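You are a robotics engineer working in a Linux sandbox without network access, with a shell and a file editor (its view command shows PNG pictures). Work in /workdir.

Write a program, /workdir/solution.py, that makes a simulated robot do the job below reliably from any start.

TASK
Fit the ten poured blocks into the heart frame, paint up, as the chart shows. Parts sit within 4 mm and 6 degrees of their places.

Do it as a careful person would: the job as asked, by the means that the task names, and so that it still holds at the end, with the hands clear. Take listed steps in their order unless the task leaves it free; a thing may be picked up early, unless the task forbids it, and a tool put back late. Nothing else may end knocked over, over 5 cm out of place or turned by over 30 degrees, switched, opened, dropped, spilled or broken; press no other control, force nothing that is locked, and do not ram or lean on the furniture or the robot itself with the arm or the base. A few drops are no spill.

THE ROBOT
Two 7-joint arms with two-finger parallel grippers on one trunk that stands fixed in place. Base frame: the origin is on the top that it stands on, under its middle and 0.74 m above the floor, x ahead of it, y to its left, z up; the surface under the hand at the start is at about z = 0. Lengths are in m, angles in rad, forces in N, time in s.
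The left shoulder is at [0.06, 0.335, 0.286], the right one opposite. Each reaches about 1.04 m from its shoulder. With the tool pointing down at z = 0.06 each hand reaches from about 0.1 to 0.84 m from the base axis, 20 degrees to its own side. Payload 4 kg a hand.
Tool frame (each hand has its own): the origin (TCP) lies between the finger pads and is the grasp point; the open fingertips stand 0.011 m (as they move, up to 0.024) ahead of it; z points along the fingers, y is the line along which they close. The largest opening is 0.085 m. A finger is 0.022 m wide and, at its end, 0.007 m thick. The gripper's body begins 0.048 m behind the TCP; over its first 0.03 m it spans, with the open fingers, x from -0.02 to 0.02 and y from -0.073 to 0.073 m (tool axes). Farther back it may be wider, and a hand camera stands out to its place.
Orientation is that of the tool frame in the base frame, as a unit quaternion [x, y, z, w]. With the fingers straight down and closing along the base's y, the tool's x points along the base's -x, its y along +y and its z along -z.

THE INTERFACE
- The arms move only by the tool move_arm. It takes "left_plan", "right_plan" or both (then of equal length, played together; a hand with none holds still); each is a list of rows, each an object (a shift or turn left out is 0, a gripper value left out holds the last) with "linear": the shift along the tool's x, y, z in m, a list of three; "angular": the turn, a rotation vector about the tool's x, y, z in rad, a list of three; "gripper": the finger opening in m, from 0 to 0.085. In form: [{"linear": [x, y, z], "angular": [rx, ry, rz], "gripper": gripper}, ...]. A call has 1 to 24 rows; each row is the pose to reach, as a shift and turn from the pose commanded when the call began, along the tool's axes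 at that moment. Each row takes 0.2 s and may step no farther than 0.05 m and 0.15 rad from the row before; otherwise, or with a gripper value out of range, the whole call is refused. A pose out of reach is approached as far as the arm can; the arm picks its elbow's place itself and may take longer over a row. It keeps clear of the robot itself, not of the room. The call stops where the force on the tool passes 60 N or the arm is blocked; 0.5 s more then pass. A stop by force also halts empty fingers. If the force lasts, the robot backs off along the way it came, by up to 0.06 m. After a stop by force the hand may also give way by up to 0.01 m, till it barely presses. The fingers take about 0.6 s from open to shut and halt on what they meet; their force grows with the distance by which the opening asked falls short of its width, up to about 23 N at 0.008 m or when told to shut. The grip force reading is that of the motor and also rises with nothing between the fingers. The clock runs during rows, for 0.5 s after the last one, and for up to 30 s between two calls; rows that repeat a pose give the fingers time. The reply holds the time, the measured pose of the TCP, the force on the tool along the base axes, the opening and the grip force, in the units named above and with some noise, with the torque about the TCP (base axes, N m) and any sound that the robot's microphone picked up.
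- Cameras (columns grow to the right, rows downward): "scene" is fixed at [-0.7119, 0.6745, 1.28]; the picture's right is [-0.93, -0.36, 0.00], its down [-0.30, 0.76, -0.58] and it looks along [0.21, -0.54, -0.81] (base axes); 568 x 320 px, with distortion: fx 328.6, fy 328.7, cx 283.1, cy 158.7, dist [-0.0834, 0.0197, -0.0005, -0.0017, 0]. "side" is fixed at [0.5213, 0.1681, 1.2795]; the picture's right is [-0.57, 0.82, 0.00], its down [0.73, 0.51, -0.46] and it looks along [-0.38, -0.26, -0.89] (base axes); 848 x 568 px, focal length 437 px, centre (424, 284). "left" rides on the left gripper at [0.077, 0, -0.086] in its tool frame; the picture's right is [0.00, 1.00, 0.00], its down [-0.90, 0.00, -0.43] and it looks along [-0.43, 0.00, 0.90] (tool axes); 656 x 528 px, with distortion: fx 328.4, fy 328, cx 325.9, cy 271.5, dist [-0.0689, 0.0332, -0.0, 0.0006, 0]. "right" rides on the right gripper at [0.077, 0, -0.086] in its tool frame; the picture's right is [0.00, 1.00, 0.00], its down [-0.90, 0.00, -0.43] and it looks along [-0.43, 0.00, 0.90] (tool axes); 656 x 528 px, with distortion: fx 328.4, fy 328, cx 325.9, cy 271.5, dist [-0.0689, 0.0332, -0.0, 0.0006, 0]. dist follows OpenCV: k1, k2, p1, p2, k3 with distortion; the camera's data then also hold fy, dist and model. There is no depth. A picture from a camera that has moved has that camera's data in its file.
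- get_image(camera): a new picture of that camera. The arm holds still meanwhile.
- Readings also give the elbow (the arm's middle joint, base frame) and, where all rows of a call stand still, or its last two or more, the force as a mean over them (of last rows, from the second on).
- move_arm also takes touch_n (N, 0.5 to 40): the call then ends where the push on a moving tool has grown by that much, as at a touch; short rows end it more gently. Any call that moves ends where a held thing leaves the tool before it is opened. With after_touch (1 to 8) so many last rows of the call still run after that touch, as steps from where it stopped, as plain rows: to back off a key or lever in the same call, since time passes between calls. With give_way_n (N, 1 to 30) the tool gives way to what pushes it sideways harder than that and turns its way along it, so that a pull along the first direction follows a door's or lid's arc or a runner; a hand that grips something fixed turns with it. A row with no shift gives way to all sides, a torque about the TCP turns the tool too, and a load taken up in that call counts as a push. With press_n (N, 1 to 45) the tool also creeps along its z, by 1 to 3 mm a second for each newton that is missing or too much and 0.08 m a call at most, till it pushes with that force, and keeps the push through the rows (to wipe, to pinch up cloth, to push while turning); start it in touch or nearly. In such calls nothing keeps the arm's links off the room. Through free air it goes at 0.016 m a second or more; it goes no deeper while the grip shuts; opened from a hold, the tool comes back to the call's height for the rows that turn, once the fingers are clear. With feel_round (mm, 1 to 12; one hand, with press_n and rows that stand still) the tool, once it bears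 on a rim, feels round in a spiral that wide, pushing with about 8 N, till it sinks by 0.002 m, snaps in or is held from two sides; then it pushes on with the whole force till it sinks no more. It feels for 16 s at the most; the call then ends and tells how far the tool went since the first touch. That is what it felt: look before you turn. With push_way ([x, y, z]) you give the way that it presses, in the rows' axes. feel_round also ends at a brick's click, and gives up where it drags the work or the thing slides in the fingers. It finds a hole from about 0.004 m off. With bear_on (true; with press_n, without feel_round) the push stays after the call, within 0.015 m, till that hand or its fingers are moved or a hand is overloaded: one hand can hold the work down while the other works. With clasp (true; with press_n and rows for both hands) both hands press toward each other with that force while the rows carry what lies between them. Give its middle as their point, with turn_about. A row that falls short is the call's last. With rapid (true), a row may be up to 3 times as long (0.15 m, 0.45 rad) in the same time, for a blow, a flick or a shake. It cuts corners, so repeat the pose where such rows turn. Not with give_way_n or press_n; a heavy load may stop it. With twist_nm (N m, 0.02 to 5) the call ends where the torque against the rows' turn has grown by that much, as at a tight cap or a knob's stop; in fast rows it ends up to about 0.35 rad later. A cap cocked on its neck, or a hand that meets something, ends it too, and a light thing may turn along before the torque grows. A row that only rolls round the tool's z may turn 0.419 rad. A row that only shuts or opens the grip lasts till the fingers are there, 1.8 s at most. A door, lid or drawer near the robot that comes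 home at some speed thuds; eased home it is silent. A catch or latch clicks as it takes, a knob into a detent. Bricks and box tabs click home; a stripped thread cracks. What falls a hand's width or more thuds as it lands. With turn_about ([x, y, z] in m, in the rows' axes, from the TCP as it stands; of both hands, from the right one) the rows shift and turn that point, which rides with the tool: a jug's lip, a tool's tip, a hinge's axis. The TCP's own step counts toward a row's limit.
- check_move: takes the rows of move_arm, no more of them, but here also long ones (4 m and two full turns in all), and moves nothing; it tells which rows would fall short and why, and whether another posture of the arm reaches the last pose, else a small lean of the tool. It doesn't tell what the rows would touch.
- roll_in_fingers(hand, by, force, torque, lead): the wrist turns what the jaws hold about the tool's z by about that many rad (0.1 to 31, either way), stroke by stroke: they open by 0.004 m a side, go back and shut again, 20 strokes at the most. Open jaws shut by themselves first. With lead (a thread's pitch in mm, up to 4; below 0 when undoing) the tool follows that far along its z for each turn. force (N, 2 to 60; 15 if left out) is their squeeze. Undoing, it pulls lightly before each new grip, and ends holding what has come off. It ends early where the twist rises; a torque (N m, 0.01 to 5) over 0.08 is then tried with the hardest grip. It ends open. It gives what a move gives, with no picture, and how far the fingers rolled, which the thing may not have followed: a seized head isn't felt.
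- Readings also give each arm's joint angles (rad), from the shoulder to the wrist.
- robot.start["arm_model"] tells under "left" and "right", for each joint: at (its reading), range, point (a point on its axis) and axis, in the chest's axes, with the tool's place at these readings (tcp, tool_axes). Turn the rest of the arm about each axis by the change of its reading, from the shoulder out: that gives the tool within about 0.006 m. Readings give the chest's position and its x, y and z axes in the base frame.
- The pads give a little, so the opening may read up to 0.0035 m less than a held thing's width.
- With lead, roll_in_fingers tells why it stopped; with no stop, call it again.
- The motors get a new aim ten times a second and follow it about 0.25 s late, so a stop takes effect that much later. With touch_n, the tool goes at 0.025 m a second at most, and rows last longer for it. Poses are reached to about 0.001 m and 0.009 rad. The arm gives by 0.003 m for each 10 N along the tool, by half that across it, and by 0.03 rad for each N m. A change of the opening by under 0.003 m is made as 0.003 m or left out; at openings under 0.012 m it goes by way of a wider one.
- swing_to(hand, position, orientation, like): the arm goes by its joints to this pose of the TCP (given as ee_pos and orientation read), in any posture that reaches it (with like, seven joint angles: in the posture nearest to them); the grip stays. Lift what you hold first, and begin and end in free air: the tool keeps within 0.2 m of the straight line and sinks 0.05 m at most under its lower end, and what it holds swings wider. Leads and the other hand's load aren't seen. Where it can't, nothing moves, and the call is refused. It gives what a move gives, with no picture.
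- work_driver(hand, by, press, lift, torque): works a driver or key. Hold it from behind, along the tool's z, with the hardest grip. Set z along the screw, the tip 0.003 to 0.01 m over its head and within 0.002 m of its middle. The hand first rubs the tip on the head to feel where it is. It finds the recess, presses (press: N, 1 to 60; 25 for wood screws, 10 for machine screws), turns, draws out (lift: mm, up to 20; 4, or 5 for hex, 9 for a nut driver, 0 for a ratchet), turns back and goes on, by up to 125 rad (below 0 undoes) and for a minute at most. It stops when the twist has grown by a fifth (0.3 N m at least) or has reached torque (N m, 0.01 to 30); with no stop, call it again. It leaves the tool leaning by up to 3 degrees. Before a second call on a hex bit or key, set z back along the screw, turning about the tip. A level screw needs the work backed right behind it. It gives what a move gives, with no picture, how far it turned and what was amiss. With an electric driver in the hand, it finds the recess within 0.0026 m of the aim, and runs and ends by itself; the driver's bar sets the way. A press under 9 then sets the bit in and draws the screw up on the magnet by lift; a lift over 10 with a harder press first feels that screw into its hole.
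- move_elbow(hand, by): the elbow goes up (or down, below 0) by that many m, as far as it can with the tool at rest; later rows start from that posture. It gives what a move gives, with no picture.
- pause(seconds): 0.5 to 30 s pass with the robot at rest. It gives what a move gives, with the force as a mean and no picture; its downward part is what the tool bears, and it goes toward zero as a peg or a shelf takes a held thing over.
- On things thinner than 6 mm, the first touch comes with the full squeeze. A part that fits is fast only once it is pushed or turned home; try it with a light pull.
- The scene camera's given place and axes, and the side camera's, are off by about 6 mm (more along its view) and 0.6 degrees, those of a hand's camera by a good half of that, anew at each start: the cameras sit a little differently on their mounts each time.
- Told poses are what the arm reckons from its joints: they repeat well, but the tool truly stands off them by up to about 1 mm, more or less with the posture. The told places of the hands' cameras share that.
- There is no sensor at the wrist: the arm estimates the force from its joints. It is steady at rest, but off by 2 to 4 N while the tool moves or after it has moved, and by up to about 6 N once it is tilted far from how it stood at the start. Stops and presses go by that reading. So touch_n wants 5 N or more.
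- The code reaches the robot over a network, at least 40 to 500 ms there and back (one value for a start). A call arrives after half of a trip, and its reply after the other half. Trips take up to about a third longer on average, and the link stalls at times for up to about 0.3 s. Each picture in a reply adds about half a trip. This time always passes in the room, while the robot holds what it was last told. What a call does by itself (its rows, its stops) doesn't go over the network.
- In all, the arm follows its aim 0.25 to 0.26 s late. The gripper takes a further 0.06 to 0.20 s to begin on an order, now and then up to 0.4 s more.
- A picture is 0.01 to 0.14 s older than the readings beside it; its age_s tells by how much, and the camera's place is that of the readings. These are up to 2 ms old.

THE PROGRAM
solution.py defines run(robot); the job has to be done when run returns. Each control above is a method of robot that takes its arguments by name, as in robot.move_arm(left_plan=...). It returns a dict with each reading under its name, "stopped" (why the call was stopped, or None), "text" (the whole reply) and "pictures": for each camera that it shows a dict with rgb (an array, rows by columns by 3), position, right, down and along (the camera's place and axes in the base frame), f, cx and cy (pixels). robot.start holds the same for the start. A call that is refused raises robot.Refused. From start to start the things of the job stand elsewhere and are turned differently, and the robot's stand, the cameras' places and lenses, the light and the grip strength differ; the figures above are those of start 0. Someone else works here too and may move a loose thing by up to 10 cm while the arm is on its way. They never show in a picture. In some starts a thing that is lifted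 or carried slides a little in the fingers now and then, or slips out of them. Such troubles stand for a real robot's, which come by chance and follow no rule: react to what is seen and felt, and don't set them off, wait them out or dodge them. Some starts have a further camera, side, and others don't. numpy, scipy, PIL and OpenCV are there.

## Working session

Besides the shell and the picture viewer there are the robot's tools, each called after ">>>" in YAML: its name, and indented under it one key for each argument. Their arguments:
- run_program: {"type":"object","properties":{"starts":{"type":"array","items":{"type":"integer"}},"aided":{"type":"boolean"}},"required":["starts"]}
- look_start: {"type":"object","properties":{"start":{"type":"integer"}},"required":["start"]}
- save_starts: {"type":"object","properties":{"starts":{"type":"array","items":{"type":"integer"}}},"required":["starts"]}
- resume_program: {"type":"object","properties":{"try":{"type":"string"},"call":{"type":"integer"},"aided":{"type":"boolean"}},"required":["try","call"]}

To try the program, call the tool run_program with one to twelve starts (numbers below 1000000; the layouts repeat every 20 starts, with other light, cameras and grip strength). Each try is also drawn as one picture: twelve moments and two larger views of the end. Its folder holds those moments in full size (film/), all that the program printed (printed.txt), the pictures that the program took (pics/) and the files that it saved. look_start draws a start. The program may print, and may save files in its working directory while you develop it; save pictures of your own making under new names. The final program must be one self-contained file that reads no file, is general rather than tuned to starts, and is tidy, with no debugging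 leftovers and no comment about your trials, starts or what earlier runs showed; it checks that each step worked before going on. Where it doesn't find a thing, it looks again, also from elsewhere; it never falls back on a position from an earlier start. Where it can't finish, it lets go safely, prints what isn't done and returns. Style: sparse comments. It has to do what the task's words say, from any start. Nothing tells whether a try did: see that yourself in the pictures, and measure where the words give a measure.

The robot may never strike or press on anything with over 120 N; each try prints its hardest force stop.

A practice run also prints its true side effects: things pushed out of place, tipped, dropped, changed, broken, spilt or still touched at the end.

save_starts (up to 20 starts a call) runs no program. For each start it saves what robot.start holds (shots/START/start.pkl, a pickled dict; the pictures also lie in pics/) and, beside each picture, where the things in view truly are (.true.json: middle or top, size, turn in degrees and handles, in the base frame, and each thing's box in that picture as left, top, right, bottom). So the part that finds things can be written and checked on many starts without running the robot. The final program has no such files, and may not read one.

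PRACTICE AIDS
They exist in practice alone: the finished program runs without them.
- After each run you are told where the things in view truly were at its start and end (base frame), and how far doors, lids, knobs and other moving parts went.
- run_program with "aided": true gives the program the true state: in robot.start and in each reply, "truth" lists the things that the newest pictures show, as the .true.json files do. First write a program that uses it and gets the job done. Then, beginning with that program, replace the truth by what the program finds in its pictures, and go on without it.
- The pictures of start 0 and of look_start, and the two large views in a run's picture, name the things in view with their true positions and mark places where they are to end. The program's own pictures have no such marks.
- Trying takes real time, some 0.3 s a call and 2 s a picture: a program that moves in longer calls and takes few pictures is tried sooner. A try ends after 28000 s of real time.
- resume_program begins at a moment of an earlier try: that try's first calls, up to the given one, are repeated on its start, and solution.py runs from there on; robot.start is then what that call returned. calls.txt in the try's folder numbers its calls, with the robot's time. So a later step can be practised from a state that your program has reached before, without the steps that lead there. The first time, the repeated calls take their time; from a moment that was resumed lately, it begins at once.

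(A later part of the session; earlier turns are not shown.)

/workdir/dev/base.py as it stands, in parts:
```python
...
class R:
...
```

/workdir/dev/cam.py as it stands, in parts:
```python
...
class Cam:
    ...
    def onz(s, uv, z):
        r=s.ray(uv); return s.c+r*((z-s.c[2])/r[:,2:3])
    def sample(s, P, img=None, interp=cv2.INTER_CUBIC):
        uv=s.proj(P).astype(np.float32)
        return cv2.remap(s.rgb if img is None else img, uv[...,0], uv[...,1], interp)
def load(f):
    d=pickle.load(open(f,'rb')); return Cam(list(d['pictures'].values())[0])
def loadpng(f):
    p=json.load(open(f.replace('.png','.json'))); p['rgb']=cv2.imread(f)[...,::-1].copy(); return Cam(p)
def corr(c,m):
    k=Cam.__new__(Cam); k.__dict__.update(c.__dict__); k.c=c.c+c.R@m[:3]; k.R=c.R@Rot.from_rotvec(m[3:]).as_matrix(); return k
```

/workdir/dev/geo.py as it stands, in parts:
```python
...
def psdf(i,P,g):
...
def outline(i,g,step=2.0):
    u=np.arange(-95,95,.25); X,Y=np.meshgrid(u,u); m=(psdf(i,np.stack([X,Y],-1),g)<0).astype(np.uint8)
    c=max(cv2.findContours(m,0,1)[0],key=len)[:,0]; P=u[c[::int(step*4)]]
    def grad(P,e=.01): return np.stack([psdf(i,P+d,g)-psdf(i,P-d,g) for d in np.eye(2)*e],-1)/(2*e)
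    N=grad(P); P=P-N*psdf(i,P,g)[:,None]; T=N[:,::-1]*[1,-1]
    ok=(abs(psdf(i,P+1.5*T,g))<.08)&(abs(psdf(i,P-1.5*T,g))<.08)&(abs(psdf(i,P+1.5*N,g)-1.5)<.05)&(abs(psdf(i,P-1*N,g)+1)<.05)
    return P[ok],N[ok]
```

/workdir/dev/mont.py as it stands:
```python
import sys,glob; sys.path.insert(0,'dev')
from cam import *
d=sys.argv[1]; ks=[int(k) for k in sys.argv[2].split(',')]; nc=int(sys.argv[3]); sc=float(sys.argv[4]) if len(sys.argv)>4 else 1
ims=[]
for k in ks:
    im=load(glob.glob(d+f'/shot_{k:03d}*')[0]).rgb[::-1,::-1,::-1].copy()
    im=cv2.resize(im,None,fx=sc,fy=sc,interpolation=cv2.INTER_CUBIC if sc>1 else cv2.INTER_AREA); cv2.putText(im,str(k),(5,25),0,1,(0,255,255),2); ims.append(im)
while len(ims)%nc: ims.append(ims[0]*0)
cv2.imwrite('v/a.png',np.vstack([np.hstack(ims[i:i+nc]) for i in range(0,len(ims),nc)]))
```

View /workdir/v/a.png

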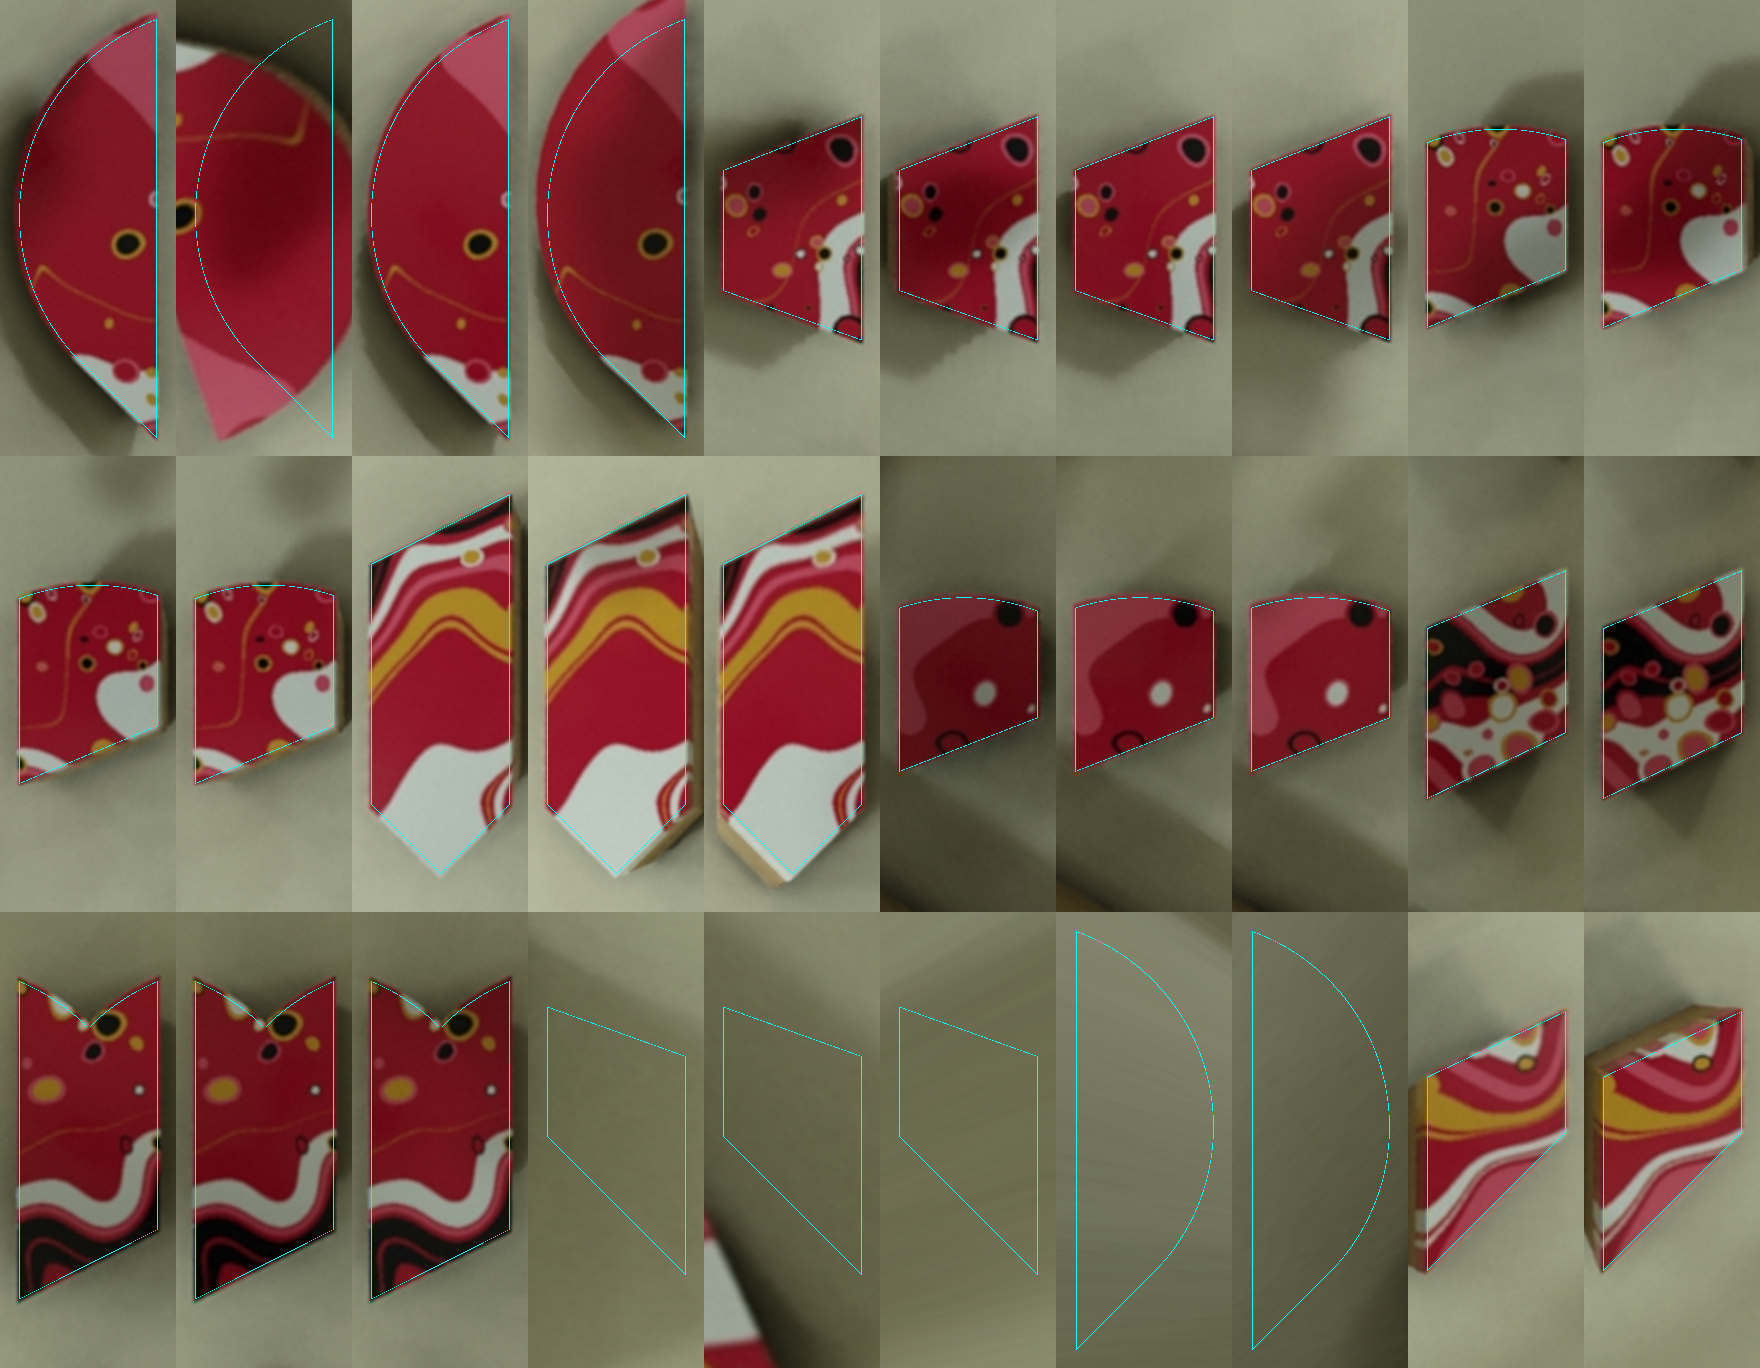

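```bash
cd /workdir; cat > dev/fitedges.py <<'EOF'
import sys,glob; sys.path.insert(0,'dev')
from cam import *; from geo import *
import geo
from scipy.optimize import least_squares
from scipy.ndimage import gaussian_filter1d
np.set_printoptions(linewidth=200,suppress=True)
m=np.load('dev/m0.npy'); g,off,pp,S=pickle.load(open('dev/chartfit.pkl','rb')); out,TEX=pickle.load(open('dev/blockfit.pkl','rb'))
def Wp(P,p,S=.001): return p[:3]+S*np.concatenate([P,0*P[...,:1]],-1)@Rot.from_rotvec(p[3:]).as_matrix().T
A=[]
for f,i,q in out:
    if i in(1,4) or f[-10:-7] in('015','017','019','023','030'): continue
    c=corr(load(f),m); P,N=outline(i,g,1.0); R=Rot.from_rotvec(q[3:]).as_matrix(); cl=(c.c-q[:3])@R*1000
    occ=((cl[:2]-P)*N).sum(1)<-2
    s=np.arange(2.5,-1.5,-.05); I=c.sample(Wp(P[:,None]+N[:,None]*s[:,None],q),c.rgb.astype(np.float32))
    ch=I[...,0]-I[...,1]; Y=I.mean(2)
    for k in np.where(occ)[0]:
        for nm,v in ((0,ch[k]),(1,Y[k])):
            a,b=v[:8].mean(),v[-8:].mean()
            if abs(a-b)>(50 if nm==0 else 35) and v[-16:].std()<4:
                A.append((i,*P[k],*N[k],s[0]-.05*((b-v)/(b-a)).sum()+.025,nm,b>a))
A=np.array(A)
for i in sorted(set(A[:,0])):
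    a=A[A[:,0]==i]; ang=np.round(np.degrees(np.arctan2(a[:,4],a[:,3]))/20).astype(int)*20
    print(int(i),[(int(t),np.median(a[(ang==t)&(a[:,6]==0),5]).round(2).item()) for t in sorted(set(ang)) if ((ang==t)&(a[:,6]==0)).sum()>4])
for nm in (0,1):
  for up in (0,1):
    k=(A[:,6]==nm)&(A[:,7]==up); print(nm,up,k.sum(),np.median(A[k,5]).round(2) if k.any() else '')
tru=[106,106,45,57,68,51,58,66,81,95]
u=np.arange(-95,95,.04); V=np.stack(np.meshgrid(u,u),-1).astype(np.float32)
for e in (.3,.5,.7):
    L=np.array([np.ptp(V[psdf(i,V,g)<e],axis=0) for i in range(10)]); k=sum(tru)/L[:,1].sum(); print(e,k.round(4),(L[:,0]*k).round(2),(L[:,1]*k-tru).round(2))
EOF
python3 dev/fitedges.py
```

```text
0 [(-180, 1.01), (-160, 0.89), (-140, 0.73), (0, 0.25), (120, 1.57), (140, 1.31), (160, 1.12), (180, 0.95)]
2 [(-60, 0.28), (0, 0.36), (80, 0.94), (100, 0.96), (180, 0.58)]
3 [(-100, 0.55), (0, 0.32), (120, 0.39), (180, 0.54)]
5 [(0, 0.38), (80, 0.77), (100, 0.58), (180, 0.3)]
6 [(-60, 0.4), (0, 0.49), (120, 0.52), (180, 0.34)]
7 [(-40, 0.37), (0, 0.36), (120, 0.49)]
8 [(-60, 0.66), (0, 0.65), (60, 0.81), (120, 0.92), (180, 0.48)]
9 [(0, 0.47), (120, 0.06), (180, 0.41)]
0 0 0 
0 1 1618 0.46
1 0 882 0.39
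1 1 192 0.58
0.3 1.0047 [34.96 34.96 35.21 35.21 35.21 35.21 35.21 35.21 35.21 35.21] [ 0.1   0.1  -0.67 -0.13  0.32 -0.48 -0.01  0.11 -0.38  1.05]
0.5 0.9958 [35.05 35.05 35.29 35.29 35.29 35.29 35.29 35.29 35.29 35.29] [-0.09 -0.09 -0.55 -0.04  0.47 -0.46  0.11  0.32 -0.46  0.79]
0.7 0.9871 [35.14 35.14 35.38 35.38 35.38 35.38 35.38 35.38 35.38 35.38] [-0.26 -0.26 -0.46  0.06  0.62 -0.38  0.2   0.49 -0.57  0.55]
```

```bash
cd /workdir; python3 dev/mont.py runs/005_start0 45,46,47 3; python3 - <<'EOF'
import sys; sys.path.insert(0,'dev')
from cam import *
c=load('runs/003_start0/shot_000_chart.pkl')
# wall foot
print(c.onz([[656-60,528-118],[656-600,528-118]],0))
c=loadpng('shots/0/pics/000_left.png'); print(c.onz([[300,402],[495,400],[600,3]],0))
EOF
```

```text
[[ 7.54497498e-01  2.87549854e-01  5.55111512e-17]
 [ 7.54639694e-01 -7.08337215e-01  0.00000000e+00]]
[[7.42511992e-01 1.15460468e-01 0.00000000e+00]
 [7.42169720e-01 4.10079724e-01 0.00000000e+00]
 [2.64835949e-01 3.94579785e-01 5.55111512e-17]]
```

View /workdir/v/a.png

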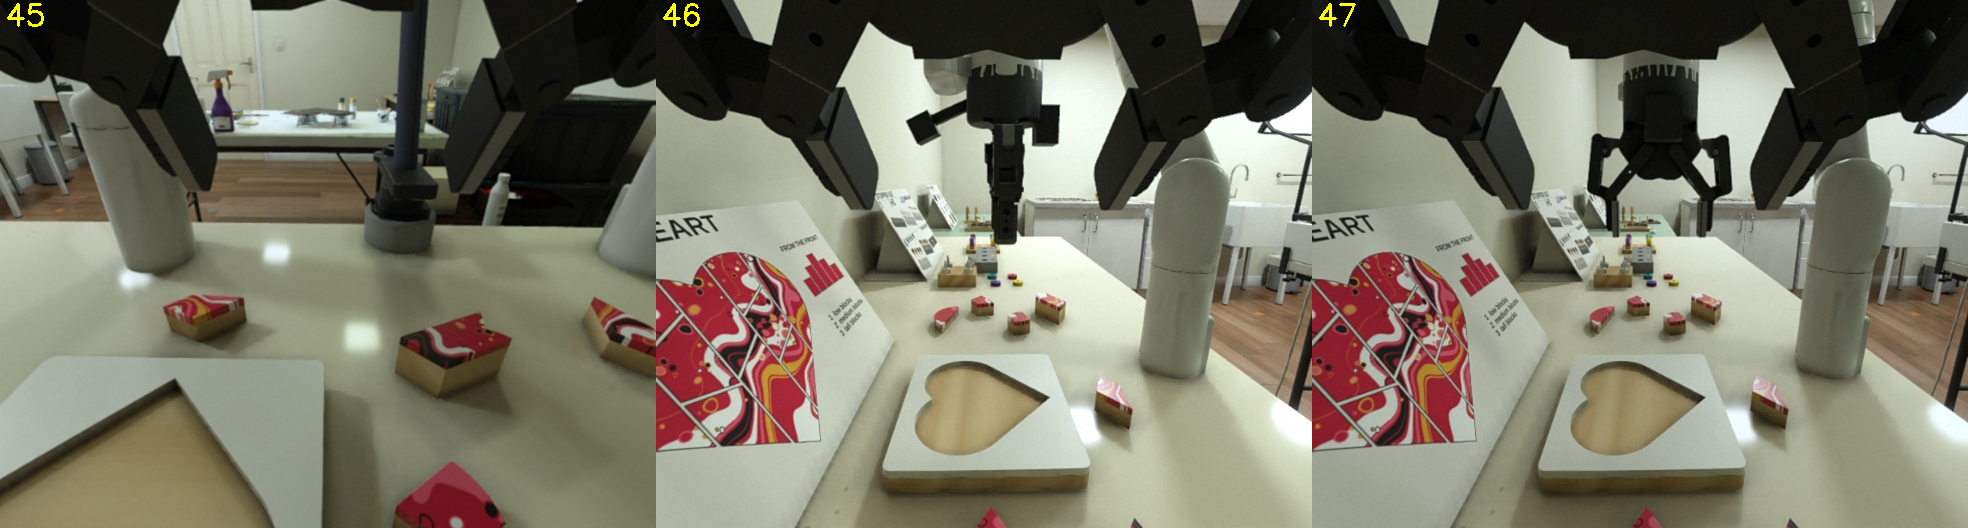

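```bash
cd /workdir; python3 - <<'EOF'
import sys; sys.path.insert(0,'dev')
from cam import *
ims=[]
for k in (46,47):
    c=load(f'runs/005_start0/shot_0{k}_hand.pkl')
    u=np.arange(-.13,.13,.0004); v=np.arange(.24,-.04,-.0004); U,V=np.meshgrid(u,v)
    im=c.sample(np.stack([.35+U,-.2+0*U,.25+V],-1)); im=(255*(im/255)**.5).astype(np.uint8)
    for t in range(-12,13,2):
        x=int((t/100+.13)/.0004); cv2.line(im,(x,0),(x,700),(0,255,255),1); cv2.putText(im,str(t*10),(x+1,690),0,.45,(255,0,0),1)
    for t in range(-2,24,2):
        y=int((.24-t/100)/.0004); cv2.line(im,(0,y),(650,y),(0,255,255),1); cv2.putText(im,str(t*10),(2,y-2),0,.45,(255,0,0),1)
    ims.append(im)
cv2.imwrite('v/a.png',np.hstack(ims)[...,::-1])
c=load('runs/005_start0/shot_045_mast.pkl')
print(c.onz([[656-365,528-243],[656-432,528-243],[656-400,528-254]],0).round(3))
EOF
```

```text
[[ 0.009 -0.049  0.   ]
 [ 0.008  0.051  0.   ]
 [ 0.041 -0.003  0.   ]]
```

View /workdir/v/a.png

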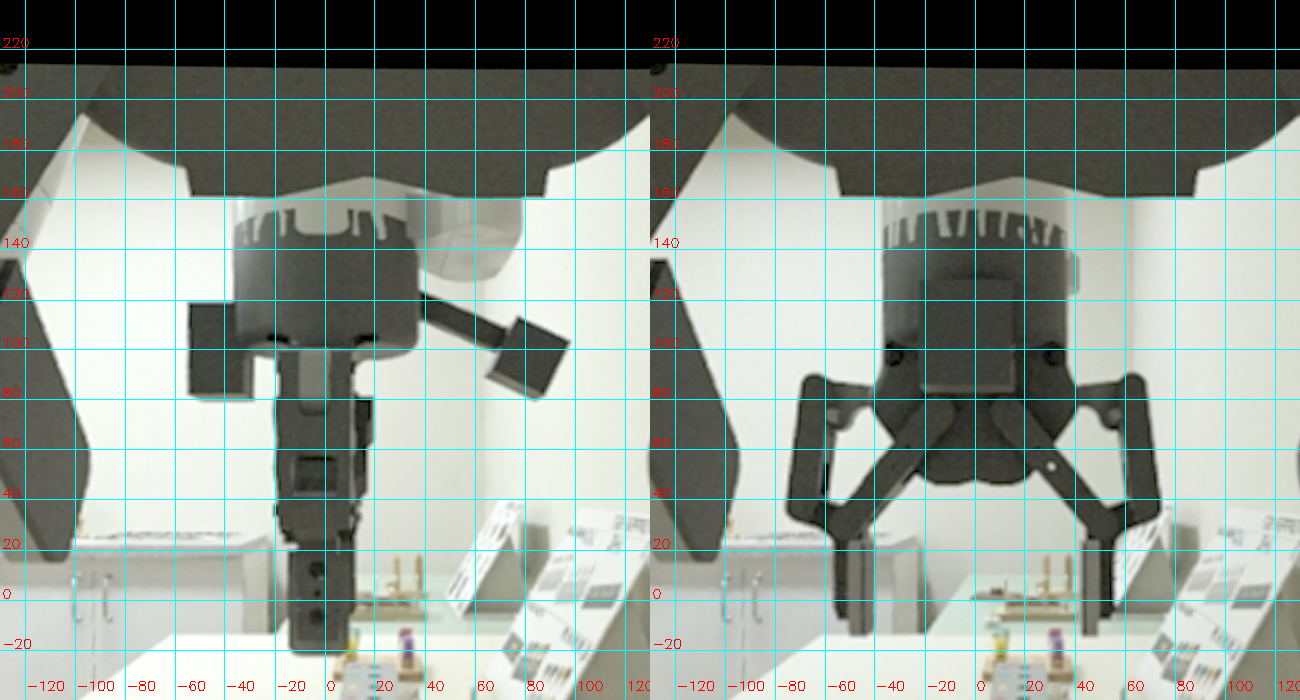

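```bash
cd /workdir; python3 - <<'EOF'
import sys; sys.path.insert(0,'dev')
from cam import *
np.set_printoptions(linewidth=200,suppress=True)
for s in range(0,20,2):
    d=pickle.load(open(f'shots/{s}/start.pkl','rb')); o=[]
    for h in ('left','right'):
        c=Cam(d['pictures'][h]); M=Rot.from_quat(d[h+'_orientation']).as_matrix()
        o+=[(M.T@(c.c-d[h+'_ee_pos'])*1000).round(1),Rot.from_matrix(M.T@c.R).as_euler('ZYX',degrees=True).round(2)]
    print(s,*o,c.f,c.pp,c.k[:2],c.rgb.shape,d['pictures']['right']['model'],list(d['pictures']))
d=pickle.load(open('runs/005_start0/st.pkl','rb')); c=Cam(d['pictures']['left']); h='left'; M=Rot.from_quat(d[h+'_orientation']).as_matrix(); print((M.T@(c.c-d[h+'_ee_pos'])*1000).round(1))
print(np.array(d['arm_model']['right']['tcp']))
# recess depth from the wall pictures
from scipy.ndimage import gaussian_filter1d
m=np.load('dev/m0.npy'); fp=np.array([.36635,-.21002,np.radians(-89.28)])
for k,angs in ((11,(60,90,110)),(12,(0,30,60))):
  c=corr(load(f'runs/005_start0/shot_0{k}_wall.pkl'),m)
  for a in angs:
    a=np.radians(a); P=np.array([.0371+.0529*np.cos(a),.029+.0529*np.sin(a)]); R=Rot.from_euler('z',fp[2]).as_matrix()[:2,:2]; P=R@P+fp[:2]
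    z=np.arange(.034,.010,-.0001); I=c.sample(np.c_[np.tile(P,(len(z),1)),z][None],c.rgb.astype(np.float32))[0]
    g=gaussian_filter1d(I.mean(1),3,order=1); ch=gaussian_filter1d(I[:,0]-I[:,2],3,order=1); print(k,round(np.degrees(a)),z[g.argmin()].round(4),z[ch.argmax()].round(4))
EOF
```

```text
0 [ 76.4   0.8 -87. ] [ 90.01   0.06 -25.54] [ 78.4  -0.1 -87. ] [ 90.03   0.05 -25.52] [328.4 328. ] [325.9 271.5] [-0.0689  0.0332] (528, 656, 3) radial ['scene', 'right', 'left', 'side']
2 [ 76.2  -0.3 -86.8] [ 90.03  -0.05 -25.44] [ 77.5   1.4 -87. ] [ 90.13  -0.05 -25.5 ] [328.4 328. ] [325.9 271.5] [-0.0689  0.0332] (528, 656, 3) radial ['scene', 'right', 'left', 'side']
4 [ 77.   -1.1 -87. ] [ 90.06   0.03 -25.44] [ 75.3  -0.  -86.8] [ 90.02  -0.03 -25.46] [328.4 328. ] [325.9 271.5] [-0.0689  0.0332] (528, 656, 3) radial ['scene', 'right', 'left', 'side']
6 [ 76.3  -0.6 -86.7] [ 89.95   0.02 -25.55] [ 76.5   1.  -86.4] [ 89.98  -0.01 -25.53] [328.4 328. ] [325.9 271.5] [-0.0689  0.0332] (528, 656, 3) radial ['scene', 'right', 'left', 'side']
8 [ 77.7   0.4 -86.6] [ 90.03  -0.16 -25.51] [ 76.5  -1.2 -86.8] [ 89.96  -0.07 -25.5 ] [328.4 328. ] [325.9 271.5] [-0.0689  0.0332] (528, 656, 3) radial ['scene', 'right', 'left', 'side']
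10 [ 76.3  -0.9 -87.3] [ 90.03  -0.06 -25.51] [ 76.    0.9 -87. ] [ 89.99  -0.01 -25.51] [328.4 328. ] [325.9 271.5] [-0.0689  0.0332] (528, 656, 3) radial ['scene', 'right', 'left', 'side']
12 [ 77.5   0.1 -86.9] [ 90.01  -0.07 -25.54] [ 76.4  -1.  -86.8] [ 90.04  -0.02 -25.59] [328.4 328. ] [325.9 271.5] [-0.0689  0.0332] (528, 656, 3) radial ['scene', 'right', 'left', 'side']
14 [ 76.4  -0.9 -86.9] [ 90.     0.11 -25.43] [ 76.3   0.9 -86.9] [ 90.     0.06 -25.45] [328.4 328. ] [325.9 271.5] [-0.0689  0.0332] (528, 656, 3) radial ['scene', 'right', 'left', 'side']
16 [ 77.6   0.1 -87.1] [ 90.01  -0.05 -25.49] [ 76.2  -1.  -86.7] [ 90.01   0.01 -25.5 ] [328.4 328. ] [325.9 271.5] [-0.0689  0.0332] (528, 656, 3) radial ['scene', 'right', 'left', 'side']
18 [ 77.2   0.2 -86.9] [ 89.96   0.01 -25.5 ] [ 76.7  -1.  -86.8] [ 90.     0.08 -25.48] [328.4 328. ] [325.9 271.5] [-0.0689  0.0332] (528, 656, 3) radial ['scene', 'right', 'left', 'side']
[ 76.3   0.6 -87.4]
[ 0.4985 -0.3114 -0.0338]
11 60 0.0293 0.0206
11 90 0.0296 0.0216
11 110 0.0228 0.0229
12 0 0.0287 0.0289
12 30 0.0289 0.0291
12 60 0.029 0.0202
```

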